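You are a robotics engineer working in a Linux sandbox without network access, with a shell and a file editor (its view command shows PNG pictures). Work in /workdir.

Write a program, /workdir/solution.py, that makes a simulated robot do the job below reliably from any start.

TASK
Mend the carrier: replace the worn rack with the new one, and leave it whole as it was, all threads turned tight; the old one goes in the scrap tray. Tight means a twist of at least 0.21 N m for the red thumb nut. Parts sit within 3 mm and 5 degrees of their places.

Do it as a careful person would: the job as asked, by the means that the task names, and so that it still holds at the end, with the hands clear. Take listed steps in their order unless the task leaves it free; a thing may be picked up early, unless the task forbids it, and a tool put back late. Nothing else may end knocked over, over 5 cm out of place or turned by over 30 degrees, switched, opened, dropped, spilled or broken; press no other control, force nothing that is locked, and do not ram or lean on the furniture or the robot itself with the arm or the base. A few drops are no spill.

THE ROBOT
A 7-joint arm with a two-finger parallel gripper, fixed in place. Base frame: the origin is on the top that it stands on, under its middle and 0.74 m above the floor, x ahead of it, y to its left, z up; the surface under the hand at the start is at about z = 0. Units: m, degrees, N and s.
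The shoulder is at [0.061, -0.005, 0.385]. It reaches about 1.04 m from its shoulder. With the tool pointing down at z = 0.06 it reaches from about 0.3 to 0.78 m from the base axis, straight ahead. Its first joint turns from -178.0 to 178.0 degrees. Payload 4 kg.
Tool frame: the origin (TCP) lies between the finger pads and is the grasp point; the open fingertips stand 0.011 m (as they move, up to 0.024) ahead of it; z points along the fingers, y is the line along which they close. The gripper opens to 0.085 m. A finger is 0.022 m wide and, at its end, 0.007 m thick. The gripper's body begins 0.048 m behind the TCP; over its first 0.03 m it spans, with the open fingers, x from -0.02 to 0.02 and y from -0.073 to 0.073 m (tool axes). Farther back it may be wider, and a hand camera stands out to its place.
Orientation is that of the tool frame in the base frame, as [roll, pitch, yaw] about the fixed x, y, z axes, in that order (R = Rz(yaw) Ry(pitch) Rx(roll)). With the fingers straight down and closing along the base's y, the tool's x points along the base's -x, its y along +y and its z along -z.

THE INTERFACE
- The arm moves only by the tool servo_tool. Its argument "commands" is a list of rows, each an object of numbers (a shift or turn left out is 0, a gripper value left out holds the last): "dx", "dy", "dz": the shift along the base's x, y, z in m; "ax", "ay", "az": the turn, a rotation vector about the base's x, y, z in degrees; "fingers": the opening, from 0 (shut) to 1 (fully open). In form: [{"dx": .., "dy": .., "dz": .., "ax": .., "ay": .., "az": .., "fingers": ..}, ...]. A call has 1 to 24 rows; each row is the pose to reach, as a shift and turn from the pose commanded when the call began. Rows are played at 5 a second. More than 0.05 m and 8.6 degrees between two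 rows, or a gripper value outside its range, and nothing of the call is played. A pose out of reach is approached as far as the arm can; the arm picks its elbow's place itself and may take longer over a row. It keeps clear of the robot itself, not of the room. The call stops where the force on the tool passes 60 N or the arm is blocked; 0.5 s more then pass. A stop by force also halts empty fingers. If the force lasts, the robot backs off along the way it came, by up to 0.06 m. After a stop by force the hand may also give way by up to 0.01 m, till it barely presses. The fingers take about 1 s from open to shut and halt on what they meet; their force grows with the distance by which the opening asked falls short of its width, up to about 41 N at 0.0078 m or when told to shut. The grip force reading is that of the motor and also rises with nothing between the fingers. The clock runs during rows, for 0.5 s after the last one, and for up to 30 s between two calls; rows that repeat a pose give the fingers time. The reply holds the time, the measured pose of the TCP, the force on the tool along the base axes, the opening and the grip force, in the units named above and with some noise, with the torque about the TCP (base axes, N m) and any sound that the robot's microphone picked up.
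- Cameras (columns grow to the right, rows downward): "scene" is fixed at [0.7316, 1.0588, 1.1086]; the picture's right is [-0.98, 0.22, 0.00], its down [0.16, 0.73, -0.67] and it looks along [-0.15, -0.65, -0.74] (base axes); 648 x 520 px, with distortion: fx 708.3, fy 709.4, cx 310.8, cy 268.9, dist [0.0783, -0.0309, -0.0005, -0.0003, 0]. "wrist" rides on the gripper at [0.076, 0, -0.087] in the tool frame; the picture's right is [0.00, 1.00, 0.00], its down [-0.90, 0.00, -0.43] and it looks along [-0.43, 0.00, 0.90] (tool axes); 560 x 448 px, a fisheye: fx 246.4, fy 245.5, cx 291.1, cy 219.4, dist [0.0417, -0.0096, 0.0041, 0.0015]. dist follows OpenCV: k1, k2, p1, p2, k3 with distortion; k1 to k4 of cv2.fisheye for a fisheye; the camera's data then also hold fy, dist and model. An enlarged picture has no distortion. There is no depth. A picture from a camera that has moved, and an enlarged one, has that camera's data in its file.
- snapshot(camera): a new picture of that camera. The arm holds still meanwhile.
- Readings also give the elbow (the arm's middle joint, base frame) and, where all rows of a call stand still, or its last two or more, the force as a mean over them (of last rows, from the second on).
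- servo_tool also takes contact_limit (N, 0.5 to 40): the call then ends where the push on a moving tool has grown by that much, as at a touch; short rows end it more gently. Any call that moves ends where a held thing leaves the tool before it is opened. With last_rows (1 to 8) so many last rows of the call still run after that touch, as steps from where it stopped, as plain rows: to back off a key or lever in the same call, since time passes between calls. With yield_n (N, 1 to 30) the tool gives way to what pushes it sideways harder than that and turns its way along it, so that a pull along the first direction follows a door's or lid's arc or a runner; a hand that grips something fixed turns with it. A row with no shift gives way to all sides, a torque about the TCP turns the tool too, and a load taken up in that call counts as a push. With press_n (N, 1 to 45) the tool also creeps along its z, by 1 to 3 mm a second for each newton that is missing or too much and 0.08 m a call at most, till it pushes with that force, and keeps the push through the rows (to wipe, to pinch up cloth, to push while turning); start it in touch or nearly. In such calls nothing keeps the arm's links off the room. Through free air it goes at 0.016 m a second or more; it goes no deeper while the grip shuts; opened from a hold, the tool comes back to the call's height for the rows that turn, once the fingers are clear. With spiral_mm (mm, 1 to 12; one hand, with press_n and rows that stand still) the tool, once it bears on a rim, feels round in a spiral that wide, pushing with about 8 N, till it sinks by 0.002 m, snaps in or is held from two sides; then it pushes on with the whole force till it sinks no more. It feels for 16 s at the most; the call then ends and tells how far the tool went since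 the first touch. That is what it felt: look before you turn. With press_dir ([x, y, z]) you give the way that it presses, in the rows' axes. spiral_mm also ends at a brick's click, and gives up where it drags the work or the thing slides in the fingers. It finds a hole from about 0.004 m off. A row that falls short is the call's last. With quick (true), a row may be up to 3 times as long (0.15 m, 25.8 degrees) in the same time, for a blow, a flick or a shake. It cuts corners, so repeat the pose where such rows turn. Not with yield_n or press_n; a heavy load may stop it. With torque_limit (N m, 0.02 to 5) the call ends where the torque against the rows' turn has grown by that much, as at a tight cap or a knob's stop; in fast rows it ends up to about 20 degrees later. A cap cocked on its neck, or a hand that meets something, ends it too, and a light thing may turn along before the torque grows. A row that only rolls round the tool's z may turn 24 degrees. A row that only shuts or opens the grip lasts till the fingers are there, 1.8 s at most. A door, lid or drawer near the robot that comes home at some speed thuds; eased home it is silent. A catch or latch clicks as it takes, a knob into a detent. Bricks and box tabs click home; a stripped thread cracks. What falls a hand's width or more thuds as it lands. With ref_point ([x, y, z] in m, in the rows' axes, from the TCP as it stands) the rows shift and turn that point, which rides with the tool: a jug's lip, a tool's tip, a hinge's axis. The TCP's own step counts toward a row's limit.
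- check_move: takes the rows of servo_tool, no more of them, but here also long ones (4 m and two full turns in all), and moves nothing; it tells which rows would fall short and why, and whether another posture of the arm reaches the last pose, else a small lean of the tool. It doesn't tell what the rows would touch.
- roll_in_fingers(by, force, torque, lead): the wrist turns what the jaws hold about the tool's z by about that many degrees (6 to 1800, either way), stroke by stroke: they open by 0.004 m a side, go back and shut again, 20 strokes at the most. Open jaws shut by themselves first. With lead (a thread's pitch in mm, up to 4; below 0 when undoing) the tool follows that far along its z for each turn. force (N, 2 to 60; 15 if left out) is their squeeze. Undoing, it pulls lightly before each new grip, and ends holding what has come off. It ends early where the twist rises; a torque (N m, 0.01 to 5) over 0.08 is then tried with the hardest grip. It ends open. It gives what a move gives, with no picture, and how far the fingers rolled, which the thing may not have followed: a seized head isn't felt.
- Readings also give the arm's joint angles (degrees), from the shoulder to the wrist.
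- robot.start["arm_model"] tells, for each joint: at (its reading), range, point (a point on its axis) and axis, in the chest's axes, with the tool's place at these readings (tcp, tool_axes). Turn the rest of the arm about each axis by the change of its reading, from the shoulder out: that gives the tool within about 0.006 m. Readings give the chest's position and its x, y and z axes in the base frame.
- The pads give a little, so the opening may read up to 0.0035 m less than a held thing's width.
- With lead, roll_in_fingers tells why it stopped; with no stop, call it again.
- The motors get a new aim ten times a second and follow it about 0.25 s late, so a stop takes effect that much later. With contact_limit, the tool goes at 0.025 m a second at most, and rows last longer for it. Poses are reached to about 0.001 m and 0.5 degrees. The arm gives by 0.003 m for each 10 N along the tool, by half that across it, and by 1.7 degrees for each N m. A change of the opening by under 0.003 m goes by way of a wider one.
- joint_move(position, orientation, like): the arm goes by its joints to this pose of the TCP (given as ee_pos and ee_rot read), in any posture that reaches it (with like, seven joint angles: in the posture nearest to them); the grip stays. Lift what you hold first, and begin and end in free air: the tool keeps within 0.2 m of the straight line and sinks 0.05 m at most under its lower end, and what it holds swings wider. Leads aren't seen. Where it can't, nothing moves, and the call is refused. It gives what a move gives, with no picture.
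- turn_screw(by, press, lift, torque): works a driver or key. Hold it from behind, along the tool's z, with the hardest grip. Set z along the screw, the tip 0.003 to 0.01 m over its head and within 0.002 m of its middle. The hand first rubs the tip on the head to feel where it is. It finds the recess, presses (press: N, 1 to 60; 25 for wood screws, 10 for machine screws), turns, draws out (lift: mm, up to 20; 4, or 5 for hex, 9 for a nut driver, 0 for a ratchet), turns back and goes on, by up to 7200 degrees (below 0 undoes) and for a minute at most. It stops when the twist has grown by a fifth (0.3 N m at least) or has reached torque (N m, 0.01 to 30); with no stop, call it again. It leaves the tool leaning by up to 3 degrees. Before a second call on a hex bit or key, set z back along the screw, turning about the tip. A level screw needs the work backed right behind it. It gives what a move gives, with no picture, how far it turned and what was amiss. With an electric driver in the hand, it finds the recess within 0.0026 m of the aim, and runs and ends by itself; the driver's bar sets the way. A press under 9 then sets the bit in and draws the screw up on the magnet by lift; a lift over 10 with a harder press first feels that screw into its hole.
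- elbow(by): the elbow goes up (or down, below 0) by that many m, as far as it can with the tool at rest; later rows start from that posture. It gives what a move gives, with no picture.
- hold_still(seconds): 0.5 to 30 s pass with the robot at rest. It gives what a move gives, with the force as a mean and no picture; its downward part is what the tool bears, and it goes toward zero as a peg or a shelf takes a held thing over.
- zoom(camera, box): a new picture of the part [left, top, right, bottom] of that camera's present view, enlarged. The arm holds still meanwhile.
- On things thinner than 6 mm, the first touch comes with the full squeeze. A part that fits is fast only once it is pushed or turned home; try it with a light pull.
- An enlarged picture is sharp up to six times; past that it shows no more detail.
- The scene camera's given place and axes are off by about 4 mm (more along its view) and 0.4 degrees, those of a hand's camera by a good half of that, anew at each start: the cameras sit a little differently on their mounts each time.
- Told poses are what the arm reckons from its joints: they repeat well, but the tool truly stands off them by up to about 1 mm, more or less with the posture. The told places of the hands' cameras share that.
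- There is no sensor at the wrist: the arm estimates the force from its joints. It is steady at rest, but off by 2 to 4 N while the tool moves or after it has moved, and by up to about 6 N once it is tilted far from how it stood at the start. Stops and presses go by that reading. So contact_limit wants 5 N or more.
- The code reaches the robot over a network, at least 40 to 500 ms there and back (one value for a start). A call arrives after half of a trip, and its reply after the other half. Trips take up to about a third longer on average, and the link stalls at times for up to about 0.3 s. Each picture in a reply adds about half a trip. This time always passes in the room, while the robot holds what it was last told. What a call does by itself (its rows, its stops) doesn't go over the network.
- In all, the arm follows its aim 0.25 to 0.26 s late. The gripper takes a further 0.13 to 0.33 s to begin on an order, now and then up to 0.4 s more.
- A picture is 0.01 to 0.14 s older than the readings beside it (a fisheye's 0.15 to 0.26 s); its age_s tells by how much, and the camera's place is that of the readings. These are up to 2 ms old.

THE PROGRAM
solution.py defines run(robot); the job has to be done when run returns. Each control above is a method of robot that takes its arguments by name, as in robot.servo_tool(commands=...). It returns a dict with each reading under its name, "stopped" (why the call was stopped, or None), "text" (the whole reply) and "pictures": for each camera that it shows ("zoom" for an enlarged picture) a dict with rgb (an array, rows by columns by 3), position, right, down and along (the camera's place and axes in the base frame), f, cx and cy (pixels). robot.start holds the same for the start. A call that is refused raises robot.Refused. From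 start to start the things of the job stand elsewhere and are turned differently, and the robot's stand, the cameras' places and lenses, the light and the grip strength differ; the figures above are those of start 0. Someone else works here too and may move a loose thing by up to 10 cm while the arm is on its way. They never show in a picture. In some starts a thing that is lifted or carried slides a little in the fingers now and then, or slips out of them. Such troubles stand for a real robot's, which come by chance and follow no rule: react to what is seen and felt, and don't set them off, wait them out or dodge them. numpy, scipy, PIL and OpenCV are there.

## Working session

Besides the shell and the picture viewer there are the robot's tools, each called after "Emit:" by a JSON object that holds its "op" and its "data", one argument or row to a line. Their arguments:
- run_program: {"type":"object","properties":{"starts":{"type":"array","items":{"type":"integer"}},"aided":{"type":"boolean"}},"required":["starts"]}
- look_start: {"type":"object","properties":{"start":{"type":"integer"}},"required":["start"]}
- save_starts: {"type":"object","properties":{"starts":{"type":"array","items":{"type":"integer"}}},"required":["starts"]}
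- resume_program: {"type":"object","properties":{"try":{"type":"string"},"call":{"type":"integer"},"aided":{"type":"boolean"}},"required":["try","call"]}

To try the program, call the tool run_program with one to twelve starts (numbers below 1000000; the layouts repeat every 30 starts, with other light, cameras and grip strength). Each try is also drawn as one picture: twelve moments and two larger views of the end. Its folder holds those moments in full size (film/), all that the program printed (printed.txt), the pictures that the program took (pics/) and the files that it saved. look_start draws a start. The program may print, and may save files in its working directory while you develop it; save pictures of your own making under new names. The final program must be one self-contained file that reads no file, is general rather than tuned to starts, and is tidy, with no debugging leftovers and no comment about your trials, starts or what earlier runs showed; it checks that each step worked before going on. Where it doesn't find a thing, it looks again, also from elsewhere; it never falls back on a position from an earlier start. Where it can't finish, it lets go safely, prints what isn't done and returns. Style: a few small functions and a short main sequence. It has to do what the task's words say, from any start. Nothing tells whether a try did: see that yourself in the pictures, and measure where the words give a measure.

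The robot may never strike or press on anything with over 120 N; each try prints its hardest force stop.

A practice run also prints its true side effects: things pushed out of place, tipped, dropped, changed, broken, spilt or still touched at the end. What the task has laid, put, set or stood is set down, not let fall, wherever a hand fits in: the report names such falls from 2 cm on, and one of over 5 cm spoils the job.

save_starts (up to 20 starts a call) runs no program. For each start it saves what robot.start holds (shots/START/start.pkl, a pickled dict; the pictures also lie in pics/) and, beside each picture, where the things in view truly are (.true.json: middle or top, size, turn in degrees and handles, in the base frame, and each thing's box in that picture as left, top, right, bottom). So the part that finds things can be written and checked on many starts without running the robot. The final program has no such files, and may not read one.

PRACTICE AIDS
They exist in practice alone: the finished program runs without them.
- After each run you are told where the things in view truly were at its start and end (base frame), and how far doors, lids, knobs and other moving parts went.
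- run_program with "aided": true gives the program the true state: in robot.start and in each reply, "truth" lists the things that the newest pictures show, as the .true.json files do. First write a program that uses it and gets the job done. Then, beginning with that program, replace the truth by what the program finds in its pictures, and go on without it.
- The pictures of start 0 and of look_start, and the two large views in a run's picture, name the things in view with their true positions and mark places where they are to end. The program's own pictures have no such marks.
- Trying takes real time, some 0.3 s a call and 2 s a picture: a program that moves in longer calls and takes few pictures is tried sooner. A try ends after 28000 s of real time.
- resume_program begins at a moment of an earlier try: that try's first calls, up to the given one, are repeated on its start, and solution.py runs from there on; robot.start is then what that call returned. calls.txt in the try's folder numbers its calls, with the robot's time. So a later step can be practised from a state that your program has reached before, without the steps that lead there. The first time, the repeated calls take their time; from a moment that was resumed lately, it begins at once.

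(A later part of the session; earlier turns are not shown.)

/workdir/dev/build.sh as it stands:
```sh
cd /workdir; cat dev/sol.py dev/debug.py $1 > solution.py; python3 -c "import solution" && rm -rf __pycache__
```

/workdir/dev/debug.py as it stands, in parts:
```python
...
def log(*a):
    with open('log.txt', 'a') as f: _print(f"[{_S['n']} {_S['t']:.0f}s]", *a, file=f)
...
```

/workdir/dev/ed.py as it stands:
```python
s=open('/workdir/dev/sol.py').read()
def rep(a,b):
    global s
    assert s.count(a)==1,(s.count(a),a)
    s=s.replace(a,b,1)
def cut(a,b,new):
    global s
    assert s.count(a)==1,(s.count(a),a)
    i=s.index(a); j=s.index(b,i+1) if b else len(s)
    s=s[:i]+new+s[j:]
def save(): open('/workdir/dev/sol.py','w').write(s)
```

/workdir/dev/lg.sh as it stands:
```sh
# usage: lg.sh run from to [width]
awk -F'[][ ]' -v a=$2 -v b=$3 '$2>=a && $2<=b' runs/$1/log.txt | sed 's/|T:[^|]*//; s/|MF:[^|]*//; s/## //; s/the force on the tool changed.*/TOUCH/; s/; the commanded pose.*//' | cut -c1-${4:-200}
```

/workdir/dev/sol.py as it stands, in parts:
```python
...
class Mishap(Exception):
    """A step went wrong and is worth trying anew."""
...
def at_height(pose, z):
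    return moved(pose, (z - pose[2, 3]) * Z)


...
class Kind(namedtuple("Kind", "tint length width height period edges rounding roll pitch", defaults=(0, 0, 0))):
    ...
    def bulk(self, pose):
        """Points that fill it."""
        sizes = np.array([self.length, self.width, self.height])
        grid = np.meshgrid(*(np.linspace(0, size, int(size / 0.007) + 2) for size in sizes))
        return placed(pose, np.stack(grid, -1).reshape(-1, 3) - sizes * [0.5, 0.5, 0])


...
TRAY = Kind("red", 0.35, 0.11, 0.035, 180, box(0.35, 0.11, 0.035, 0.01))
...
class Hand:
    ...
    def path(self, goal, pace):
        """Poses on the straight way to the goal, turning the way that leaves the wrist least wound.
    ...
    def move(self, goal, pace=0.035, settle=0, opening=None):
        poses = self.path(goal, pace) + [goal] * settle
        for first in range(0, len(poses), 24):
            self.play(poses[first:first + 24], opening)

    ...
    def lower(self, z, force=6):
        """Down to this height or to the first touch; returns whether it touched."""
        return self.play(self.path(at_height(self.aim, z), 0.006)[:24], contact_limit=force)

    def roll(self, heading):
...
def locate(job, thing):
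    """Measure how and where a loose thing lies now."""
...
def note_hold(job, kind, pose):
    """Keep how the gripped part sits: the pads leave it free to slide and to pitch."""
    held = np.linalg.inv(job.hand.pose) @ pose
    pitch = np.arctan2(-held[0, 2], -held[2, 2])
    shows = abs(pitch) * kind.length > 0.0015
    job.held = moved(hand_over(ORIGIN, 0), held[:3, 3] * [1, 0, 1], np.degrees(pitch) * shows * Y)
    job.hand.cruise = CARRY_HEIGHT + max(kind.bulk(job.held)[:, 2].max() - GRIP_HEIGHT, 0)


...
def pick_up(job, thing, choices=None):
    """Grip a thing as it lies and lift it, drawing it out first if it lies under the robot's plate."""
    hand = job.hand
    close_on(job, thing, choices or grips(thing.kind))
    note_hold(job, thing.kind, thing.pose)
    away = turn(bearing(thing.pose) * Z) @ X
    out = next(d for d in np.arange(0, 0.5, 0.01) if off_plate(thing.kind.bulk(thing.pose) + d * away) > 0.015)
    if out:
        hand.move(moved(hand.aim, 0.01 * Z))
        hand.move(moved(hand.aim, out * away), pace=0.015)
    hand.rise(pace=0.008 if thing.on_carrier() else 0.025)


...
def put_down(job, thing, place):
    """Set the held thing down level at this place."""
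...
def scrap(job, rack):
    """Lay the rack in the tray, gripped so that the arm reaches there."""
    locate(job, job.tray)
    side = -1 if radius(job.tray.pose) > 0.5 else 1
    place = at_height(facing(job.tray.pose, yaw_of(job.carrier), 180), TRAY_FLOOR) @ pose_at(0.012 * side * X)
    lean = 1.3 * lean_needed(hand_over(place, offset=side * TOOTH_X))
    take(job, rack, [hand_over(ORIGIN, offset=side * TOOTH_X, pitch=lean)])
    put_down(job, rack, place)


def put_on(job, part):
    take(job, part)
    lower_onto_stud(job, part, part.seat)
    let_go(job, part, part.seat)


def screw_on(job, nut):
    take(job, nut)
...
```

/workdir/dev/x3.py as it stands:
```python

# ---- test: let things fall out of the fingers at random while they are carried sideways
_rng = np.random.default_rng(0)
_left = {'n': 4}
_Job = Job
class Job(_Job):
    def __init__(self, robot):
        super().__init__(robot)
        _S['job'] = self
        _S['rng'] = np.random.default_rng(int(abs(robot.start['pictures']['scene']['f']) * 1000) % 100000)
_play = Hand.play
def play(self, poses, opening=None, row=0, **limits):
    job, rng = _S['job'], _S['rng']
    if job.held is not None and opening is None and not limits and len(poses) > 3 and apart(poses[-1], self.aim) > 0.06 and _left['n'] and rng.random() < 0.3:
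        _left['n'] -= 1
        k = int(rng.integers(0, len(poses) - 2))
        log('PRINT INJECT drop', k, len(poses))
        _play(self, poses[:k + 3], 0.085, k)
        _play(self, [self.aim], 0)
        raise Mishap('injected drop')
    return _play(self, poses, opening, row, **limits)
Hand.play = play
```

```bash
cd /workdir; cp dev/sol.py dev/sol_v3.py; grep -h "## roll_" runs/015_start*/log.txt | sed 's/.*|q:[^|]*|//' | sed 's/[0-9]\{2,3\} degrees/N degrees/' | sort | uniq -c | cut -c1-420; grep -h "## roll_" runs/015_start{0,10}/log.txt | cut -c1-520; echo sounds; grep -hi -o "sound[^|]*\|thud[^|]*\|crack[^|]*\|click[^|]*" runs/015_start*/log.txt | sort | uniq -c; grep -h "nut height" runs/015_start*/log.txt | awk '{print $NF}' | sort -n | tr '\n' ' '; echo; grep -h "lowered" runs/015_start*/log.txt | awk '{printf "%s:%.1f ", $4,$5}'; echo; grep -h "put down" runs/015_start*/log.txt | awk '{printf "%.1f ", $5}'; cat runs/015_start0/printed.txt
```

```text
      1 fingers rolled:180.0|strokes:3|stopped:it turns too hard,or the strokes slip,at about 0.33 N m
      1 fingers rolled:180.0|strokes:4|stopped:the twist at the wrist rose to the torque asked for
      1 fingers rolled:189.0|strokes:3|stopped:the twist at the wrist rose to the torque asked for
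      1 fingers rolled:195.0|strokes:3|stopped:the twist at the wrist rose to the torque asked for
      1 fingers rolled:196.0|strokes:3|stopped:the twist at the wrist rose to the torque asked for
      1 fingers rolled:209.0|strokes:3|stopped:the twist at the wrist rose to the torque asked for
      1 fingers rolled:213.0|strokes:4|stopped:the twist at the wrist rose to the torque asked for
      1 fingers rolled:213.0|strokes:5|stopped:the twist at the wrist rose to the torque asked for
      1 fingers rolled:219.0|strokes:4|stopped:the twist at the wrist rose to the torque asked for
      1 fingers rolled:222.0|strokes:4|stopped:the twist at the wrist rose to the torque asked for
      1 fingers rolled:225.0|strokes:4|stopped:the twist at the wrist rose to the torque asked for
      2 fingers rolled:232.0|strokes:4|stopped:the twist at the wrist rose to the torque asked for
      1 fingers rolled:238.0|strokes:4|stopped:the twist at the wrist rose to the torque asked for
      1 fingers rolled:241.0|strokes:4|stopped:the twist at the wrist rose to the torque asked for
      3 fingers rolled:243.0|strokes:4|stopped:the twist at the wrist rose to the torque asked for
      1 fingers rolled:252.0|strokes:4|stopped:the twist at the wrist rose to the torque asked for
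      1 fingers rolled:254.0|strokes:4|stopped:the twist at the wrist rose to the torque asked for
      1 fingers rolled:258.0|strokes:4|stopped:the twist at the wrist rose to the torque asked for
      1 fingers rolled:267.0|strokes:4|stopped:the twist at the wrist rose to the torque asked for
      1 fingers rolled:269.0|strokes:4|stopped:the twist at the wrist rose to the torque asked for
      1 fingers rolled:278.0|strokes:4|stopped:the twist at the wrist rose to the torque asked for
      1 fingers rolled:7.0|strokes:2|stopped:the twist at the wrist rose to the torque asked for
[263 672s] ## roll_ 0 pos:[0.4191,0.0722,0.0864]|rot:[179.9,0.1,-64.0]|F:[-0.9,0.5,0.3]|MF:[-1.02,0.43,0.2]|T:[-0.15,-0.14,-0.04]|op:0.0435|ff:0.0|q:[20.3,42.2,12.7,122.6,-28.5,18.2,-47.5]|fingers rolled:232.0|strokes:4|stopped:the twist at the wrist rose to the torque asked for
[307 826s] ## roll_ 0 pos:[0.5926,0.2451,0.0869]|rot:[-179.8,-0.2,-15.4]|F:[-1.5,0.7,0.8]|MF:[-1.5,0.48,0.79]|T:[-0.22,-0.24,0.0]|op:0.0448|ff:0.1|q:[23.2,57.6,-2.6,75.5,3.0,46.7,-42.0]|fingers rolled:243.0|strokes:4|stopped:the twist at the wrist rose to the torque asked for
[253 628s] ## roll_ 0 pos:[0.3065,0.2457,0.0864]|rot:[179.9,0.0,-160.8]|F:[-0.3,2.0,1.1]|MF:[-0.36,1.86,1.14]|T:[-0.29,-0.07,0.05]|op:0.0436|ff:0.0|q:[72.1,46.7,38.8,126.9,-65.4,30.2,-141.9]|fingers rolled:196.0|strokes:3|stopped:the twist at the wrist rose to the torque asked for
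[297 784s] ## roll_ 0 pos:[0.5518,0.2461,0.0855]|rot:[179.8,-0.2,-26.2]|F:[-1.0,-0.1,-0.6]|MF:[-0.81,-0.1,-0.58]|T:[0.09,-0.27,0.04]|op:0.0448|ff:0.1|q:[31.2,54.3,8.1,84.4,-9.5,41.9,-45.6]|fingers rolled:213.0|strokes:5|stopped:the twist at the wrist rose to the torque asked for
sounds
57.19 57.35 57.45 57.51 57.57 57.65 57.66 57.73 57.77 57.84 57.9 57.91 57.91 57.91 57.94 57.95 58.01 58.04 58.06 58.14 58.16 58.17 58.18 58.23 58.3 58.31 58.34 58.36 58.42 58.45 58.47 58.52 58.53 58.61 58.61 58.61 58.67 58.68 58.75 58.75 58.79 58.8 58.88 58.95 58.96 58.97 58.99 59.05 
True:-0.3 True:-0.1 True:-0.1 True:0.4 True:0.1 True:-0.7 True:-0.0 True:-0.7 True:-0.2 True:-0.0 True:-0.1 True:-0.4 True:-0.2 True:-0.5 True:-0.1 True:-0.3 True:0.1 True:0.3 True:-0.1 True:-0.2 True:0.3 True:0.5 True:-0.3 True:-0.2 True:-0.1 True:0.4 True:0.4 True:0.3 True:1.0 False:-0.1 True:0.5 True:0.1 True:-0.3 True:-0.1 True:0.6 True:0.1 True:0.0 True:0.0 True:0.0 True:-0.1 True:0.1 True:38.5 True:0.5 True:-0.3 True:21.0 True:36.7 True:-0.5 True:5.6 True:5.8 True:5.7 True:0.2 True:-0.2 True:-0.9 True:-0.6 True:-0.8 True:-0.0 True:0.4 True:-0.6 True:0.0 True:0.1 True:4.4 True:5.7 True:-0.3 False:-0.3 True:-0.4 True:-0.4 True:0.2 True:0.2 True:0.1 True:0.3 
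0.5 0.5 -0.5 0.0 -0.2 -0.9 0.4 -0.3 0.1 -0.7 -0.4 0.5 0.2 -0.4 0.1 0.0 -1.1 0.4 0.0 -0.7 -0.2 -0.2 0.4 0.2 0.2 -0.1 -0.8 2.0 0.6 -0.4 0.2 -0.2 -0.7 0.2 0.1 0.4 -0.3 -1.2 -0.1 -0.1 0.2 -0.3 -0.7 0.4 0.4 -0.2 -0.6 0.6 -0.5 0.1 0.1 -0.5 -0.5 -1.4 0.6 -0.1 -0.3 0.2 -0.4 -1.1 0.2 -0.1 -0.0 -0.0 -0.6 [74 186s] Amiss: stopped in row 1: the held thing left the tool; the commanded pose is now the measured one
[312 833s] The carrier is mended.
```

View /workdir/runs/015_start0/film.png

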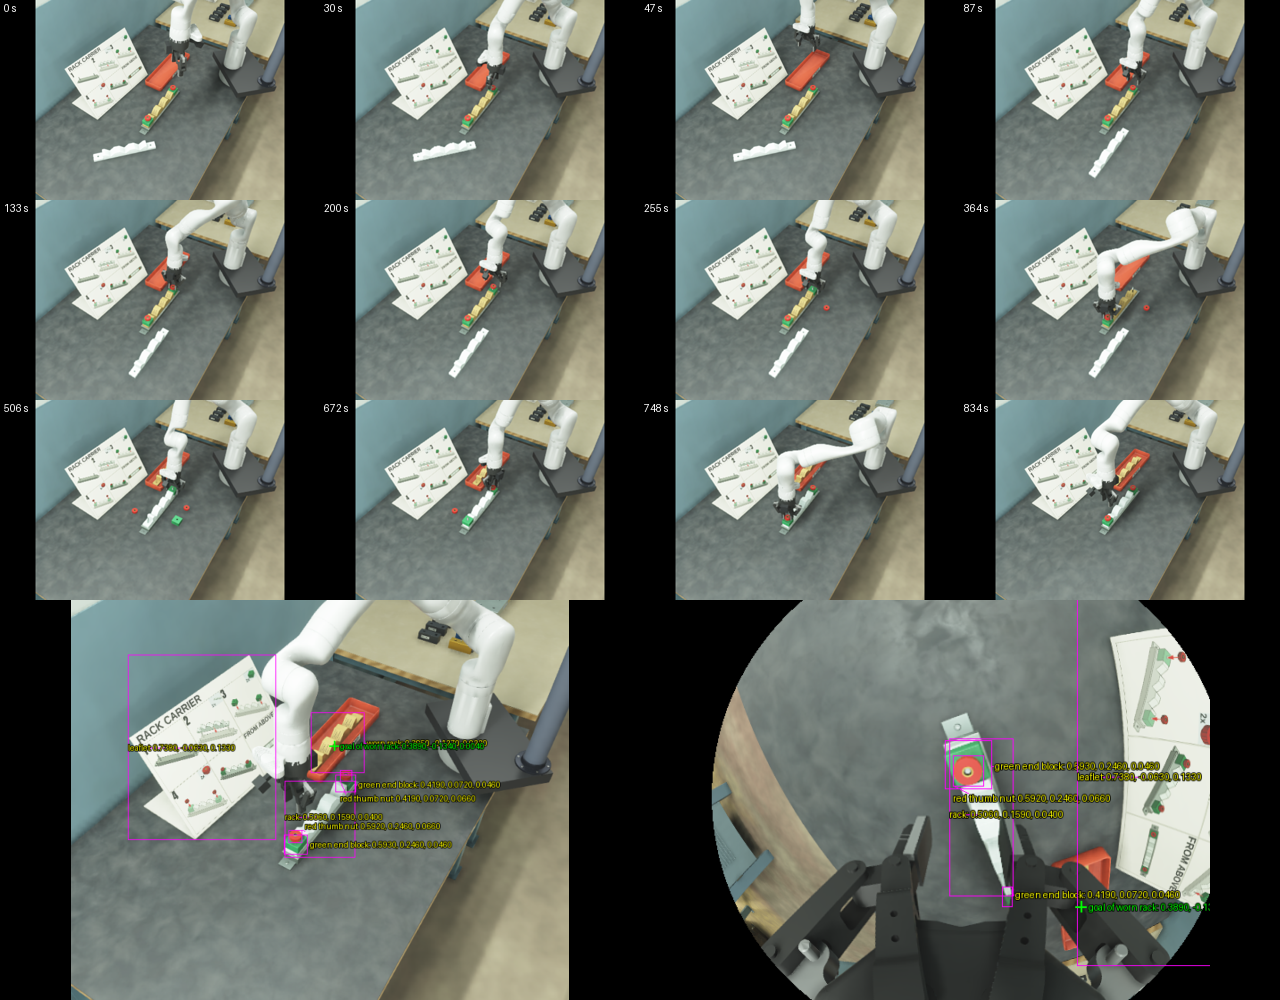

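```bash
cd /workdir && for d in runs/015_start*; do awk -v d=$d '/STEP/{st=$0} /lowered/{ if ($4=="False" || $5>2.5) print d, st, "::", $0}' $d/log.txt; done | cut -c1-170; for d in runs/015_start*; do grep -A3 "## roll_" $d/log.txt >/dev/null; grep "nut height" $d/log.txt | awk '{printf "%s ", $NF}'; echo; done
```

```text
runs/015_start14 [245 653s] STEP screw_on the far nut 0 :: [259 677s] lowered False -0.07406081062427683 (0.2,0.2,-0.1|0.20,-0.10,-0.00)
runs/015_start18 [142 344s] STEP put_on the new rack 0 :: [157 370s] lowered True 38.52136159360819 (0.7,0.2,38.9|0.30,0.58,0.35)
runs/015_start18 [188 409s] STEP put_on the far block 0 :: [203 430s] lowered True 20.964523509208203 (-0.5,0.8,21.0|0.10,-0.10,0.05)
runs/015_start18 [188 409s] STEP put_on the far block 0 :: [209 438s] lowered True 36.68473711560999 (-0.2,-0.3,36.7|0.10,-0.10,0.05)
runs/015_start18 [217 449s] STEP screw_on the near nut 0 :: [231 468s] lowered True 5.626574926761899 (-0.5,-0.7,5.6|0.00,0.00,0.15)
runs/015_start18 [217 449s] STEP screw_on the near nut 0 :: [237 475s] lowered True 5.830856303481416 (-0.3,-0.6,5.8|0.00,0.00,0.15)
runs/015_start18 [217 449s] STEP screw_on the near nut 0 :: [243 482s] lowered True 5.652513910228196 (-0.2,0.9,5.7|0.10,0.10,0.15)
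runs/015_start3 [201 407s] STEP screw_on the near nut 0 :: [215 424s] lowered True 4.396314187685061 (0.4,0.0,4.4|0.10,-0.10,-0.27)
runs/015_start3 [201 407s] STEP screw_on the near nut 0 :: [221 431s] lowered True 5.696344598207864 (0.3,0.3,5.7|0.10,-0.10,0.23)
runs/015_start3 [259 560s] STEP screw_on the far nut 0 :: [273 577s] lowered False -0.3032102939333481 (0.8,0.3,-0.3|0.20,-0.10,-0.17)
58.99 58.31 58.61 58.16 
58.68 57.77 58.42 57.51 
58.96 58.04 57.94 57.35 
58.79 58.06 58.23 57.73 
58.53 57.45 58.45 58.01 
58.88 57.95 58.67 57.91 
58.8 58.14 58.34 57.66 
58.47 57.9 58.97 57.91 
58.61 57.57 58.52 57.19 
58.75 57.84 58.61 57.91 
59.05 58.18 58.36 57.65 
58.95 58.3 58.75 58.17 
```

```bash
cd /workdir && grep "mount\|^\[1\?[0-9] .*fit" runs/015_start18/log.txt | cut -c1-150; sh dev/lg.sh 015_start18 150 250 | grep "held\|hone\|align\|lowered\|fit\|STEP" | cut -c1-150; echo; grep "mount\|^\[1\?[0-9] .*fit" runs/015_start3/log.txt | cut -c1-150;  sh dev/lg.sh 015_start3 208 228 | cut -c1-170
```

```text
[6 9s] fit1 red 0 0 (306.7,246.3,53.6|0.02,0.07,0.00) q=0.93 n=120 ERR [-0.3  1.3 -4.4] yaw 0.0 tilt 0
[7 9s] fit2 red 0 0 (551.9,246.0,53.5|-0.02,0.05,-0.00) q=0.92 n=120 ERR [-0.1  1.  -4.5] yaw -0.0 tilt 0
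[9 12s] fit3 red 0 0 (551.9,246.0,53.3|0.01,0.10,-0.00) q=0.93 n=120 ERR [-0.1  1.  -4.7] yaw -0.0 tilt 0
[11 16s] fit4 red 0 0 (306.8,246.1,53.9|-0.01,-0.07,-0.00) q=0.92 n=120 ERR [-0.2  1.1 -4.1] yaw -0.0 tilt 0
[13 20s] fit5 red 0 0 (305.5,244.1,53.9|0.57,0.06,0.00) q=0.92 n=120 ERR [-1.5 -1.  -4.1] yaw 0.0 tilt 0
[16 27s] fit6 red 0 0 (309.3,244.1,54.0|-0.61,0.05,-0.00) q=0.94 n=120 ERR [ 2.3 -0.8 -4. ] yaw -0.0 tilt 0
[16 27s] mount [ 0.4174  1.6701 -4.3975] [-0.0569  0.0378 -0.016 ] res 0.7
[154 365s] fit18 white 0 0 (428.7,243.9,88.7|0.19,0.28,0.27) q=0.56 n=276 ERR [ 0.8  0.8 -0.3] yaw 0.3 tilt 0
[154 365s] held the new rack (-35.3,-0.1,27.6|0.29,-0.38,0.03) 0.56
[155 367s] hone (0.5,-0.5,-2.5|-0.10,-0.18,0.15)
[156 368s] align (-0.5,-0.7,53.7|-0.10,0.08,0.35)
[157 370s] lowered True 38.52136159360819 (0.7,0.2,38.9|0.30,0.58,0.35)
[160 373s] fit19 white 0 0 (430.8,243.9,91.2|0.64,3.79,-0.00) q=0.57 n=284 ERR [ 0.  -0.3  0.1] yaw -0.0 tilt 3
[160 373s] held the new rack (-35.3,0.2,24.7|0.64,-4.19,0.00) 0.57
[161 375s] hone (0.5,-0.3,-1.8|-0.10,-0.09,-0.05)
[162 376s] align (-0.2,-0.6,53.3|-0.10,0.09,0.04)
[163 379s] lowered True 0.4961772039707088 (-0.8,1.0,0.7|-0.00,0.39,0.05)
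[165 382s] STEP put_on the near block 0
[168 384s] fit20 green 0 0 (330.7,134.4,-0.9|0.00,0.00,-0.23) q=0.79 n=126 ERR [-1.3  0.4 -0.9] yaw -0.2 tilt 0
[169 384s] fit21 green 90 0 (340.6,139.7,0.1|0.00,0.00,-0.36) q=0.34 n=102 ERR [8.6 5.7 9.1] yaw -0.4 tilt 0
[170 384s] fit22 green 0 0 (350.1,127.8,39.3|-1.66,7.04,0.41) q=0.32 n=104 ERR [19.6 -5.8 39.2] yaw 0.4 tilt 0
[171 384s] fit23 green 90 0 (348.4,138.0,33.8|2.98,-0.02,-0.32) q=0.32 n=102 ERR [16.4  2.9 42.7] yaw -0.3 tilt 0
[172 384s] fit24 green 0 0 (350.0,127.3,52.9|1.28,-0.59,-0.48) q=0.23 n=126 ERR [17.9 -7.  52.9] yaw -0.5 tilt 0
[173 384s] fit25 green 90 0 (355.2,135.5,56.5|3.11,-1.10,-0.43) q=0.40 n=102 ERR [22.8  0.3 65.4] yaw -0.4 tilt 0
[174 384s] fit26 green 0 0 (348.9,139.6,66.9|-5.65,2.86,-0.72) q=0.24 n=126 ERR [17.5  6.8 66.9] yaw -0.7 tilt 0
[175 384s] fit27 green 90 0 (355.2,135.4,56.3|2.97,-1.50,-0.50) q=0.42 n=102 ERR [22.7  0.3 65.3] yaw -0.5 tilt 0
[183 400s] fit28 green 0 0 (306.6,243.8,87.5|-0.10,-1.42,0.00) q=0.77 n=126 ERR [-0.7 -0.2 -0.6] yaw 0.0 tilt 0
[183 400s] held the near block (0.1,0.6,27.7|-0.20,1.42,-0.00) 0.77
[184 402s] hone (0.0,0.5,-2.3|0.10,0.10,-0.05)
[185 403s] align (-0.2,0.8,41.1|0.10,-0.10,0.05)
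[186 406s] lowered True -0.34893670595926435 (0.5,1.0,-0.3|0.10,-0.10,0.05)
[188 409s] STEP put_on the far block 0
[191 411s] fit29 green 0 0 (550.1,134.7,-1.6|0.00,0.00,0.06) q=0.76 n=126 ERR [-0.9  0.7 -1.6] yaw 0.1 tilt 0
[192 411s] fit30 green 90 0 (558.5,140.3,-3.4|0.00,0.00,-0.11) q=0.38 n=102 ERR [7.5 6.3 5.6] yaw -0.1 tilt 0
[200 425s] fit31 green 0 0 (553.4,243.2,88.1|-0.05,-0.07,-0.05) q=0.73 n=126 ERR [-0.7 -0.8  0.1] yaw -0.1 tilt 0
[200 425s] held the far block (0.2,0.8,27.9|-0.15,-0.03,0.05) 0.73
[201 427s] hone (0.0,0.5,-1.9|0.10,0.10,-0.05)
[202 428s] align (-0.0,1.1,40.9|0.10,-0.10,0.05)
[203 430s] lowered True 20.964523509208203 (-0.5,0.8,21.0|0.10,-0.10,0.05)
[206 433s] fit32 green 0 0 (554.6,244.0,87.7|-0.03,-0.12,-0.05) q=0.75 n=126 ERR [-0.5 -0.  -0.3] yaw -0.0 tilt 0
[206 433s] held the far block (0.0,0.6,28.0|-0.13,0.02,0.05) 0.75
[207 435s] hone (0.2,-0.4,-1.6|0.10,0.10,-0.05)
[208 436s] align (-0.4,-0.5,40.6|0.10,-0.20,0.05)
[209 438s] lowered True 36.68473711560999 (-0.2,-0.3,36.7|0.10,-0.10,0.05)
[212 440s] fit33 green 0 0 (551.9,243.7,88.1|-0.01,-0.05,-0.01) q=0.67 n=126 ERR [-0.1 -0.3  0.1] yaw -0.0 tilt 0
[212 440s] held the far block (-0.1,0.1,28.3|-0.11,-0.15,0.01) 0.67
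[213 442s] hone (0.2,-0.3,-2.2|0.10,0.20,-0.05)
[214 443s] align (0.1,0.1,41.0|0.10,-0.10,0.05)
[215 446s] lowered True -0.48862384882100013 (-0.1,0.9,-0.5|0.10,-0.10,0.05)
[217 449s] STEP screw_on the near nut 0
[220 452s] fit34 red 0 0 (269.9,354.1,-0.1|0.00,0.00,-0.00) q=0.95 n=120 ERR [-0.1  0.1 -0.1] yaw -0.0 tilt 0
[228 464s] fit35 red 0 0 (307.4,243.8,88.3|-0.23,-0.29,0.10) q=0.88 n=120 ERR [-0.7 -0.2  0.3] yaw 0.1 tilt 1
[228 464s] held the near nut (-0.1,0.6,26.8|-0.23,0.29,-0.00) 0.88
[229 466s] hone (0.4,-0.2,-2.1|0.00,0.00,-0.15)
[230 467s] align (-0.4,-0.6,9.1|0.00,0.00,0.15)
[231 468s] lowered True 5.626574926761899 (-0.5,-0.7,5.6|0.00,0.00,0.15)
[234 471s] fit36 red 0 0 (308.8,244.0,88.1|-0.06,-0.41,0.00) q=0.88 n=120 ERR [-0.2 -0.   0.1] yaw 0.0 tilt 1
[234 471s] held the near nut (-0.3,0.4,26.8|-0.06,0.41,-0.00) 0.88
[235 473s] hone (0.3,-0.1,-1.9|0.00,0.00,-0.15)
[236 474s] align (-0.6,-0.3,9.1|0.00,0.00,0.15)
[237 475s] lowered True 5.830856303481416 (-0.3,-0.6,5.8|0.00,0.00,0.15)
[240 478s] fit37 red 0 0 (306.5,244.1,88.0|-0.09,-0.39,0.10) q=0.86 n=120 ERR [ 0.5  0.2 -0. ] yaw 0.1 tilt 1
[240 478s] held the near nut (0.0,0.5,26.8|-0.09,0.39,-0.00) 0.86
[241 480s] hone (0.2,0.8,-2.1|0.00,0.00,-0.15)
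[242 481s] align (0.3,1.0,9.3|0.00,0.00,0.15)
[243 482s] lowered True 5.652513910228196 (-0.2,0.9,5.7|0.10,0.10,0.15)
[246 485s] fit38 red 0 0 (307.3,244.8,88.1|-0.05,-0.38,0.10) q=0.87 n=120 ERR [ 0.2 -0.2  1.1] yaw 0.1 tilt 1
[246 485s] held the near nut (-0.1,0.5,26.6|-0.05,0.38,-0.00) 0.87
[247 487s] hone (0.2,0.1,-1.7|0.00,0.00,-0.15)
[248 488s] align (0.1,0.6,9.3|0.10,0.00,0.05)
[249 490s] lowered True 0.1938974648478392 (-0.1,-0.4,0.2|0.10,0.00,0.15)

[7 10s] fit1 red 0 0 (419.4,145.5,55.6|0.10,-0.05,-0.00) q=0.96 n=120 ERR [ 0.4  2.5 -2.4] yaw -0.0 tilt 0
[8 10s] fit2 red 0 0 (593.5,318.5,56.6|-0.02,0.01,0.00) q=0.91 n=120 ERR [ 1.5  2.5 -1.4] yaw 0.0 tilt 0
[10 12s] fit3 red 0 0 (592.7,318.7,56.7|0.49,-0.51,-0.00) q=0.85 n=120 ERR [ 0.7  2.7 -1.3] yaw -0.0 tilt 0
[12 15s] fit4 red 0 0 (420.2,145.7,57.1|0.93,-0.55,-0.00) q=0.97 n=120 ERR [ 1.1  2.6 -0.9] yaw -0.0 tilt 0
[14 19s] fit5 red 0 0 (416.7,143.4,56.7|0.10,0.05,-0.00) q=0.96 n=120 ERR [-2.3  0.4 -1.3] yaw -0.0 tilt 0
[17 26s] fit6 red 0 0 (420.5,142.1,55.9|-0.12,-0.09,0.00) q=0.87 n=120 ERR [ 1.5 -0.9 -2.1] yaw 0.0 tilt 0
[17 26s] mount [-1.4237  0.7153 -1.0309] [ 0.0565 -0.2929 -0.2355] res 0.8
[208 416s] servo 1 pos:[0.3145,0.1931,0.0278]|rot:[179.9,-0.1,47.5]|F:[-0.9,1.1,0.5]|op:0.0521|ff:0.0|q:[37.6,50.6,0.8,130.6,24.0,-1.5,-13.5]
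[209 417s] servo 1 pos:[0.3145,0.193,0.0278]|rot:[179.9,-0.1,47.5]|F:[-1.0,1.0,0.4]|op:0.0301|ff:32.6|q:[37.6,50.6,0.8,130.6,24.0,-1.4,-13.5]
[210 419s] servo 4 pos:[0.3142,0.1929,0.1159]|rot:[179.9,-0.1,47.5]|F:[-0.3,0.6,-0.6]|op:0.0301|ff:32.2|q:[29.8,35.5,-9.6,130.5,21.8,15.3,-11.3]
[211 420s] servo 6 pos:[0.4185,0.1421,0.1156]|rot:[-179.9,-0.1,45.3]|F:[-0.8,1.0,-0.5]|op:0.0301|ff:32.1|q:[10.1,40.0,-15.8,117.9,24.0,25.1,1.0]
[211 420s] arrive (-0.6,0.4,0.2|0.10,0.10,-0.23)
[212 420s] fit25 red 0 0 (419.3,142.6,88.0|0.26,-0.66,45.30) q=0.79 n=120 ERR [ 0.2  0.5 -0. ] yaw 0.3 tilt 0
[212 420s] held the near nut (0.9,0.3,27.6|0.16,0.56,0.00) 0.79
[213 422s] servo 5 pos:[0.4179,0.1423,0.1047]|rot:[-179.9,-0.1,45.3]|F:[-1.3,0.9,-0.6]|op:0.0301|ff:32.3|q:[11.0,41.3,-14.6,118.2,24.7,23.3,0.4]
[213 422s] hone (-0.8,-0.1,-2.1|0.10,0.10,-0.23)
[214 423s] servo 3 pos:[0.419,0.143,0.1026]|rot:[-179.9,-0.1,44.8]|F:[-1.4,-0.2,-1.7]|op:0.0301|ff:33.4|q:[11.2,41.7,-14.4,118.0,24.6,23.1,0.0]
[214 423s] align (0.5,-0.1,9.3|0.10,-0.10,-0.27)
[215 424s] servo 3 pos:[0.4188,0.143,0.0977]|rot:[-179.9,-0.1,44.8]|F:[-2.4,0.2,0.7]|op:0.0301|ff:33.2|q:[11.6,42.3,-13.8,118.2,24.9,22.2,-0.3]|stopped in row 3:TOUCH
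[215 424s] lowered True 4.396314187685061 (0.4,0.0,4.4|0.10,-0.10,-0.27)
[216 426s] servo 3 pos:[0.419,0.143,0.1159]|rot:[-179.9,-0.1,44.8]|F:[-0.3,1.2,0.2]|op:0.0301|ff:32.8|q:[10.3,39.9,-15.6,117.8,23.7,25.1,0.7]
[217 427s] servo 3 pos:[0.4188,0.1429,0.1155]|rot:[-179.9,-0.1,44.8]|F:[-0.7,0.7,-0.2]|op:0.0301|ff:32.3|q:[10.4,40.0,-15.6,117.8,23.7,25.1,0.7]
[217 427s] arrive (-1.1,0.1,0.1|0.10,0.10,0.27)
[218 427s] fit26 red 0 0 (419.7,143.5,88.3|0.25,-1.02,44.80) q=0.78 n=120 ERR [-0.4  0.4  0.3] yaw -0.2 tilt 0
[218 427s] held the near nut (1.0,0.3,27.2|0.15,0.92,0.00) 0.78
[219 429s] servo 5 pos:[0.4188,0.1427,0.1043]|rot:[-179.9,0.0,44.8]|F:[-1.2,0.3,0.6]|op:0.0301|ff:32.4|q:[11.1,41.4,-14.5,118.0,24.4,23.4,0.2]
[219 429s] hone (-1.0,0.2,-2.1|0.10,-0.00,0.27)
[220 430s] servo 3 pos:[0.4195,0.1437,0.1025]|rot:[-179.9,-0.1,45.3]|F:[-1.4,0.1,1.1]|op:0.0301|ff:33.1|q:[11.3,41.7,-14.4,117.8,24.6,23.2,0.4]
[220 430s] align (0.2,0.0,9.6|0.10,-0.10,0.23)
[221 431s] servo 3 pos:[0.4194,0.1439,0.0986]|rot:[-179.9,-0.1,45.3]|F:[-1.7,0.9,0.5]|op:0.0301|ff:32.8|q:[11.6,42.3,-14.0,117.9,24.8,22.6,0.2]|stopped in row 3:TOUCH
[221 431s] lowered True 5.696344598207864 (0.3,0.3,5.7|0.10,-0.10,0.23)
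[222 432s] servo 3 pos:[0.4193,0.1446,0.115]|rot:[-179.9,-0.1,45.3]|F:[-0.7,-0.1,-0.6]|op:0.0301|ff:32.8|q:[10.5,40.1,-15.6,117.6,23.8,25.1,1.0]
[223 433s] servo 3 pos:[0.4172,0.1416,0.1153]|rot:[-179.9,-0.1,45.3]|F:[-1.1,1.0,0.0]|op:0.0301|ff:32.5|q:[10.3,39.9,-15.5,118.2,23.8,24.9,1.1]
[223 433s] arrive (-0.3,-0.1,-0.1|0.10,0.10,-0.23)
[224 433s] fit27 red 0 0 (418.0,141.9,87.7|-0.02,-1.01,45.30) q=0.79 n=120 ERR [-0.1 -0.2 -0.3] yaw 0.3 tilt 0
[224 433s] held the near nut (0.8,0.4,27.6|-0.12,0.91,-0.00) 0.79
[225 435s] servo 5 pos:[0.4173,0.1413,0.1043]|rot:[-179.9,0.0,45.3]|F:[-0.5,0.2,-0.3]|op:0.0301|ff:33.1|q:[11.0,41.3,-14.4,118.4,24.5,23.1,0.6]
[225 435s] hone (-0.7,0.1,-1.7|0.10,0.00,-0.23)
[226 436s] servo 3 pos:[0.4175,0.1423,0.1021]|rot:[-179.9,0.0,44.8]|F:[-1.4,0.9,-0.7]|op:0.0301|ff:32.8|q:[11.4,41.6,-14.1,118.3,24.4,22.8,0.1]
[226 436s] align (0.1,0.5,8.8|0.10,0.00,-0.27)
[227 438s] servo 3 pos:[0.4182,0.1431,0.093]|rot:[-179.8,-0.1,44.8]|F:[0.2,1.0,1.4]|op:0.0301|ff:32.6|q:[11.9,42.9,-13.4,118.2,24.8,21.5,-0.2]|stopped in row 3:TOUCH
[227 438s] lowered True -0.30241259626935524 (1.2,0.6,-0.3|0.20,-0.10,-0.27)
[228 438s] servo 1 pos:[0.4182,0.143,0.093]|rot:[-179.8,-0.1,44.8]|F:[0.4,3.1,3.3]|op:0.0301|ff:32.5|q:[11.8,42.9,-13.4,118.3,24.8,21.4,-0.1]
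```

```bash
cd /workdir && cat > /tmp/e6.py <<'EOF'
exec(open('/workdir/dev/ed.py').read())
rep('''        return self.play(self.path(at_height(self.aim, z), 0.006)[:24], contact_limit=force)
''','''        if self.play(self.path(at_height(self.aim, z), 0.006)[:24], contact_limit=force):
            return True
        held_up = self.pose[2, 3] > self.aim[2, 3] + 0.003
        if held_up:
            self.move(at_height(self.aim, self.pose[2, 3]))
        return held_up
''')
rep('held[:3, 3] * [1, 0, 1], np.degrees','held[:3, 3], np.degrees')
rep('''    note_hold(job, thing.kind, thing.pose)
''','''    note_hold(job, thing.kind, thing.pose)
    job.held[1, 3] = 0  # the pads have centred it
''')
rep('''    put_down(job, rack, place)


def put_on''','''    put_down(job, rack, place)
    locate(job, job.tray)
    locate(job, rack)
    extent = np.abs(rack.kind.bulk(np.linalg.inv(job.tray.pose) @ rack.pose)).max(0)
    log('in tray', extent)  # DEBUG
    if np.any(extent > [TRAY.length / 2, TRAY.width / 2, TRAY.height + 0.015]):
        raise Mishap(f"{rack.name} is not in the tray")


def put_on''')
save()
EOF
python3 /tmp/e6.py; sh dev/build.sh dev/x3.py
```

```text
(no output)
```

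Emit:
{"op": "run_program", "data": {
  "starts": [17,19,20,21,24,25,26,27,28,29],
  "aided": true
}}

```text
start 17: the program ran to its end; ended at 540 s after 220 calls; force stops 0; side effects: none; picture: runs/016_start17/film.png
truly, at the start (base frame, m): rack middle [0.655, 0.429, 0.018], turned 114.0 degrees; green end block middle [0.592, 0.316, 0.046], turned -135.0 degrees; green end block middle [0.419, 0.143, 0.046], turned -135.0 degrees; red thumb nut middle [0.592, 0.316, 0.066], turned -135.0 degrees; red thumb nut middle [0.419, 0.143, 0.066], turned -135.0 degrees; worn rack middle [0.506, 0.23, 0.04], turned -135.0 degrees; mend scrap top [0.389, -0.064, 0.004], turned -135.0 degrees; leaflet middle [0.683, -0.03, 0.133], turned -133.0 degrees; scrap tray middle [0.389, -0.064, 0.018], turned -135.0 degrees
truly, at the end (base frame, m): rack middle [0.514, 0.393, 0.018], turned 45.0 degrees; green end block middle [0.555, 0.368, 0.012], turned -117.0 degrees; green end block middle [0.567, 0.1, 0.012], turned -131.0 degrees; red thumb nut middle [0.64, 0.208, 0.008], turned 169.0 degrees; red thumb nut middle [0.357, 0.173, 0.008], turned -99.0 degrees; worn rack middle [0.466, 0.126, 0.018], turned -134.0 degrees; mend scrap top [0.389, -0.064, 0.004], turned -135.0 degrees; leaflet middle [0.683, -0.03, 0.133], turned -133.0 degrees; scrap tray middle [0.389, -0.064, 0.018], turned -135.0 degrees
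[76 203s] Amiss: the near nut is not in the fingers
[98 251s] Amiss: injected drop
[147 407s] Amiss: injected drop
[173 451s] Amiss: injected drop
[186 474s] Amiss: the fingers met something on the way to the worn rack
[194 489s] Amiss: the fingers met something on the way to the worn rack
[202 505s] Amiss: the fingers met something on the way to the worn rack
[210 521s] Amiss: the fingers met something on the way to the worn rack
[218 536s] Amiss: the fingers met something on the way to the worn rack
[220 540s] Not done: scrap, the worn rack
[220 540s] Not done: put on, the new rack
[220 540s] Not done: put on, the near block
[220 540s] Not done: put on, the far block
[220 540s] Not done: screw on, the near nut
[220 540s] Not done: screw on, the far nut

start 19: the program ran to its end; ended at 545 s after 335 calls; force stops 0; side effects: none; picture: runs/016_start19/film.png
truly, at the start (base frame, m): rack middle [0.115, 0.45, 0.018], turned 39.0 degrees; green end block middle [0.308, 0.245, 0.046], turned 0.0 degrees; green end block middle [0.553, 0.245, 0.046], turned 0.0 degrees; red thumb nut middle [0.308, 0.245, 0.066], turned 0.0 degrees; red thumb nut middle [0.553, 0.245, 0.066], turned 0.0 degrees; worn rack middle [0.43, 0.245, 0.04], turned 0.0 degrees; mend scrap top [0.72, 0.37, 0.004], turned 0.0 degrees
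truly, at the end (base frame, m): rack middle [0.43, 0.245, 0.04], turned 0.0 degrees; green end block middle [0.433, 0.183, 0.012], turned -119.0 degrees; green end block middle [0.415, 0.133, 0.012], turned -119.0 degrees; red thumb nut middle [0.27, 0.355, 0.008], turned -105.0 degrees; red thumb nut middle [0.665, 0.202, 0.014], turned -38.0 degrees; worn rack middle [0.711, 0.372, 0.022], turned 0.0 degrees; mend scrap top [0.72, 0.37, 0.004], turned 0.0 degrees; scrap tray middle [0.72, 0.37, 0.018], turned 0.0 degrees; leaflet middle [0.512, 0.591, 0.133], turned -3.0 degrees
[115 287s] Amiss: injected drop
[137 325s] Amiss: injected drop
[180 385s] Amiss: injected drop
[218 433s] Amiss: stopped in row 3: the held thing left the tool; the commanded pose is now the measured one
[245 464s] Amiss: injected drop
[270 488s] Amiss: stopped in row 2: the held thing left the tool; the commanded pose is now the measured one
[305 516s] Amiss: the fingers met something on the way to the near block
[319 530s] Amiss: the fingers met something on the way to the near block
[333 542s] Amiss: the fingers met something on the way to the near block
[335 545s] Not done: put on, the near block
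[335 545s] Not done: put on, the far block
[335 545s] Not done: screw on, the near nut
[335 545s] Not done: screw on, the far nut

start 20: the program ran to its end; ended at 982 s after 435 calls; force stops 0; side effects: none; picture: runs/016_start20/film.png
truly, at the start (base frame, m): rack middle [0.04, 0.437, 0.018], turned -26.0 degrees; green end block middle [0.307, 0.245, 0.046], turned 0.0 degrees; green end block middle [0.552, 0.245, 0.046], turned 0.0 degrees; red thumb nut middle [0.307, 0.245, 0.066], turned 0.0 degrees; red thumb nut middle [0.552, 0.245, 0.066], turned 0.0 degrees; worn rack middle [0.43, 0.245, 0.04], turned 0.0 degrees; mend scrap top [0.72, 0.37, 0.004], turned 0.0 degrees
truly, at the end (base frame, m): rack middle [0.43, 0.245, 0.04], turned 180.0 degrees; green end block middle [0.307, 0.245, 0.046], turned 0.0 degrees; green end block middle [0.553, 0.245, 0.046], turned 0.0 degrees; red thumb nut middle [0.308, 0.245, 0.066], turned -145.0 degrees; red thumb nut middle [0.553, 0.245, 0.066], turned -154.0 degrees; worn rack middle [0.715, 0.38, 0.022], turned -2.0 degrees; mend scrap top [0.724, 0.377, 0.004], turned -2.0 degrees; scrap tray middle [0.724, 0.377, 0.018], turned -2.0 degrees; leaflet middle [0.439, 0.568, 0.133], turned 2.0 degrees
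[139 345s] Amiss: injected drop
[203 479s] Amiss: injected drop
[221 513s] Amiss: injected drop
[238 543s] Amiss: injected drop
[435 982s] The carrier is mended.

start 21: the program ran to its end; ended at 794 s after 356 calls; force stops 0; side effects: none; picture: runs/016_start21/film.png
truly, at the start (base frame, m): rack middle [0.616, 0.423, 0.018], turned 137.0 degrees; green end block middle [0.521, 0.246, 0.046], turned -135.0 degrees; green end block middle [0.348, 0.072, 0.046], turned -135.0 degrees; red thumb nut middle [0.521, 0.246, 0.066], turned -135.0 degrees; red thumb nut middle [0.348, 0.072, 0.066], turned -135.0 degrees; worn rack middle [0.435, 0.159, 0.04], turned -135.0 degrees; mend scrap top [0.318, -0.134, 0.004], turned -135.0 degrees
truly, at the end (base frame, m): rack middle [0.435, 0.159, 0.04], turned -135.0 degrees; green end block middle [0.522, 0.246, 0.046], turned -136.0 degrees; green end block middle [0.348, 0.072, 0.046], turned -45.0 degrees; red thumb nut middle [0.521, 0.246, 0.066], turned -101.0 degrees; red thumb nut middle [0.348, 0.072, 0.066], turned 169.0 degrees; worn rack middle [0.326, -0.127, 0.022], turned -135.0 degrees; mend scrap top [0.318, -0.134, 0.004], turned -135.0 degrees; leaflet middle [0.638, -0.093, 0.133], turned -128.0 degrees
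[75 165s] Amiss: injected drop
[115 279s] Amiss: injected drop
[151 349s] Amiss: injected drop
[169 381s] Amiss: injected drop
[356 794s] The carrier is mended.

start 24: the program ran to its end; ended at 714 s after 305 calls; force stops 0; side effects: none; picture: runs/016_start24/film.png
truly, at the start (base frame, m): rack middle [0.732, 0.347, 0.018], turned -70.0 degrees; green end block middle [0.521, 0.246, 0.046], turned -135.0 degrees; green end block middle [0.348, 0.072, 0.046], turned -135.0 degrees; red thumb nut middle [0.521, 0.246, 0.066], turned -135.0 degrees; red thumb nut middle [0.348, 0.072, 0.066], turned -135.0 degrees; worn rack middle [0.435, 0.159, 0.04], turned -135.0 degrees; mend scrap top [0.318, -0.134, 0.004], turned -135.0 degrees; leaflet middle [0.592, -0.11, 0.133], turned -137.0 degrees; scrap tray middle [0.318, -0.134, 0.018], turned -135.0 degrees
truly, at the end (base frame, m): rack middle [0.435, 0.159, 0.04], turned -135.0 degrees; green end block middle [0.522, 0.246, 0.046], turned -135.0 degrees; green end block middle [0.348, 0.072, 0.046], turned -135.0 degrees; red thumb nut middle [0.521, 0.246, 0.066], turned 38.0 degrees; red thumb nut middle [0.348, 0.072, 0.066], turned 179.0 degrees; worn rack middle [0.324, -0.128, 0.022], turned -135.0 degrees; mend scrap top [0.318, -0.134, 0.004], turned -135.0 degrees; leaflet middle [0.592, -0.11, 0.133], turned -137.0 degrees
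[305 714s] The carrier is mended.

start 25: the program ran to its end; ended at 713 s after 295 calls; force stops 0; side effects: none; picture: runs/016_start25/film.png
truly, at the start (base frame, m): rack middle [0.634, 0.132, 0.018], turned 54.0 degrees; green end block middle [0.592, 0.246, 0.046], turned -135.0 degrees; green end block middle [0.419, 0.072, 0.046], turned -135.0 degrees; red thumb nut middle [0.592, 0.246, 0.066], turned -135.0 degrees; red thumb nut middle [0.419, 0.072, 0.066], turned -135.0 degrees; worn rack middle [0.506, 0.159, 0.04], turned -135.0 degrees; mend scrap top [0.389, -0.134, 0.004], turned -135.0 degrees
truly, at the end (base frame, m): rack middle [0.506, 0.159, 0.04], turned 45.0 degrees; green end block middle [0.593, 0.246, 0.046], turned -135.0 degrees; green end block middle [0.419, 0.072, 0.046], turned -135.0 degrees; red thumb nut middle [0.592, 0.246, 0.066], turned 148.0 degrees; red thumb nut middle [0.419, 0.072, 0.066], turned -106.0 degrees; worn rack middle [0.396, -0.127, 0.022], turned -135.0 degrees; mend scrap top [0.389, -0.134, 0.004], turned -135.0 degrees; leaflet middle [0.708, -0.111, 0.133], turned -131.0 degrees
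[32 52s] Amiss: the scrap tray was not found
[295 713s] The carrier is mended.

start 26: the program ran to its end; ended at 382 s after 190 calls; force stops 0; side effects: none; picture: runs/016_start26/film.png
truly, at the start (base frame, m): rack middle [0.525, 0.472, 0.018], turned -57.0 degrees; green end block middle [0.486, 0.281, 0.046], turned -135.0 degrees; green end block middle [0.313, 0.108, 0.046], turned -135.0 degrees; red thumb nut middle [0.486, 0.281, 0.066], turned -135.0 degrees; red thumb nut middle [0.313, 0.108, 0.066], turned -135.0 degrees; worn rack middle [0.4, 0.194, 0.04], turned -135.0 degrees; mend scrap top [0.283, -0.099, 0.004], turned -135.0 degrees
truly, at the end (base frame, m): rack middle [0.525, 0.472, 0.018], turned -57.0 degrees; green end block middle [0.407, 0.357, 0.012], turned -135.0 degrees; green end block middle [0.492, 0.101, 0.012], turned -144.0 degrees; red thumb nut middle [0.59, 0.229, 0.008], turned 113.0 degrees; red thumb nut middle [0.285, 0.212, 0.008], turned -148.0 degrees; worn rack middle [0.346, 0.053, 0.018], turned -144.0 degrees; mend scrap top [0.288, -0.108, 0.004], turned -137.0 degrees; scrap tray middle [0.288, -0.108, 0.018], turned -137.0 degrees; leaflet middle [0.627, -0.03, 0.133], turned -127.0 degrees
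[64 146s] Amiss: injected drop
[77 164s] Amiss: injected drop
[143 318s] Amiss: injected drop
[156 334s] Amiss: the fingers met something on the way to the worn rack
[164 346s] Amiss: the fingers met something on the way to the worn rack
[172 357s] Amiss: the fingers met something on the way to the worn rack
[180 368s] Amiss: the fingers met something on the way to the worn rack
[188 379s] Amiss: the fingers met something on the way to the worn rack
[190 382s] Not done: scrap, the worn rack
[190 382s] Not done: put on, the new rack
[190 382s] Not done: put on, the near block
[190 382s] Not done: put on, the far block
[190 382s] Not done: screw on, the near nut
[190 382s] Not done: screw on, the far nut

start 27: the program ran to its end; ended at 925 s after 367 calls; force stops 0; side effects: none; picture: runs/016_start27/film.png
truly, at the start (base frame, m): rack middle [0.023, 0.385, 0.018], turned -26.0 degrees; green end block middle [0.308, 0.245, 0.046], turned 0.0 degrees; green end block middle [0.553, 0.245, 0.046], turned 0.0 degrees; red thumb nut middle [0.308, 0.245, 0.066], turned 0.0 degrees; red thumb nut middle [0.553, 0.245, 0.066], turned 0.0 degrees; worn rack middle [0.43, 0.245, 0.04], turned 0.0 degrees; mend scrap top [0.72, 0.37, 0.004], turned 0.0 degrees; leaflet middle [0.419, 0.574, 0.133], turned 4.0 degrees
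truly, at the end (base frame, m): rack middle [0.43, 0.245, 0.04], turned 180.0 degrees; green end block middle [0.308, 0.245, 0.046], turned 0.0 degrees; green end block middle [0.553, 0.245, 0.046], turned 0.0 degrees; red thumb nut middle [0.308, 0.245, 0.066], turned -103.0 degrees; red thumb nut middle [0.553, 0.245, 0.066], turned -161.0 degrees; worn rack middle [0.709, 0.342, 0.022], turned 1.0 degrees; mend scrap top [0.716, 0.327, 0.004], turned -1.0 degrees; scrap tray middle [0.716, 0.327, 0.018], turned -1.0 degrees; leaflet middle [0.419, 0.574, 0.133], turned 4.0 degrees
[138 369s] Amiss: injected drop
[156 419s] Amiss: injected drop
[318 767s] Amiss: the fingers missed the far nut
[367 925s] The carrier is mended.

start 28: the program ran to its end; ended at 664 s after 283 calls; force stops 0; side effects: none; picture: runs/016_start28/film.png
truly, at the start (base frame, m): rack middle [0.593, 0.358, 0.018], turned 145.0 degrees; green end block middle [0.486, 0.281, 0.046], turned -135.0 degrees; green end block middle [0.313, 0.108, 0.046], turned -135.0 degrees; red thumb nut middle [0.486, 0.281, 0.066], turned -135.0 degrees; red thumb nut middle [0.313, 0.108, 0.066], turned -135.0 degrees; worn rack middle [0.4, 0.194, 0.04], turned -135.0 degrees; mend scrap top [0.283, -0.099, 0.004], turned -135.0 degrees
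truly, at the end (base frame, m): rack middle [0.4, 0.194, 0.04], turned -135.0 degrees; green end block middle [0.486, 0.281, 0.046], turned -135.0 degrees; green end block middle [0.313, 0.108, 0.046], turned -135.0 degrees; red thumb nut middle [0.486, 0.281, 0.066], turned 119.0 degrees; red thumb nut middle [0.313, 0.108, 0.066], turned 133.0 degrees; worn rack middle [0.289, -0.093, 0.022], turned -135.0 degrees; mend scrap top [0.283, -0.099, 0.004], turned -135.0 degrees; leaflet middle [0.647, -0.025, 0.133], turned -128.0 degrees
[283 664s] The carrier is mended.

start 29: the program ran to its end; ended at 979 s after 416 calls; force stops 0; side effects: none; picture: runs/016_start29/film.png
truly, at the start (base frame, m): rack middle [0.696, 0.478, 0.018], turned 63.0 degrees; green end block middle [0.557, 0.281, 0.046], turned -135.0 degrees; green end block middle [0.384, 0.108, 0.046], turned -135.0 degrees; red thumb nut middle [0.557, 0.281, 0.066], turned -135.0 degrees; red thumb nut middle [0.384, 0.108, 0.066], turned -135.0 degrees; worn rack middle [0.47, 0.194, 0.04], turned -135.0 degrees; mend scrap top [0.354, -0.099, 0.004], turned -135.0 degrees
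truly, at the end (base frame, m): rack middle [0.47, 0.194, 0.04], turned 45.0 degrees; green end block middle [0.557, 0.281, 0.046], turned 45.0 degrees; green end block middle [0.383, 0.108, 0.046], turned -134.0 degrees; red thumb nut middle [0.557, 0.281, 0.066], turned -97.0 degrees; red thumb nut middle [0.384, 0.108, 0.066], turned 134.0 degrees; worn rack middle [0.36, -0.092, 0.022], turned -135.0 degrees; mend scrap top [0.354, -0.099, 0.004], turned -135.0 degrees; leaflet middle [0.75, -0.027, 0.133], turned -137.0 degrees
[200 470s] Amiss: injected drop
[219 498s] Amiss: injected drop
[264 567s] Amiss: the fingers missed the near nut
[323 728s] Amiss: injected drop
[364 819s] Amiss: injected drop
[416 979s] The carrier is mended.
```

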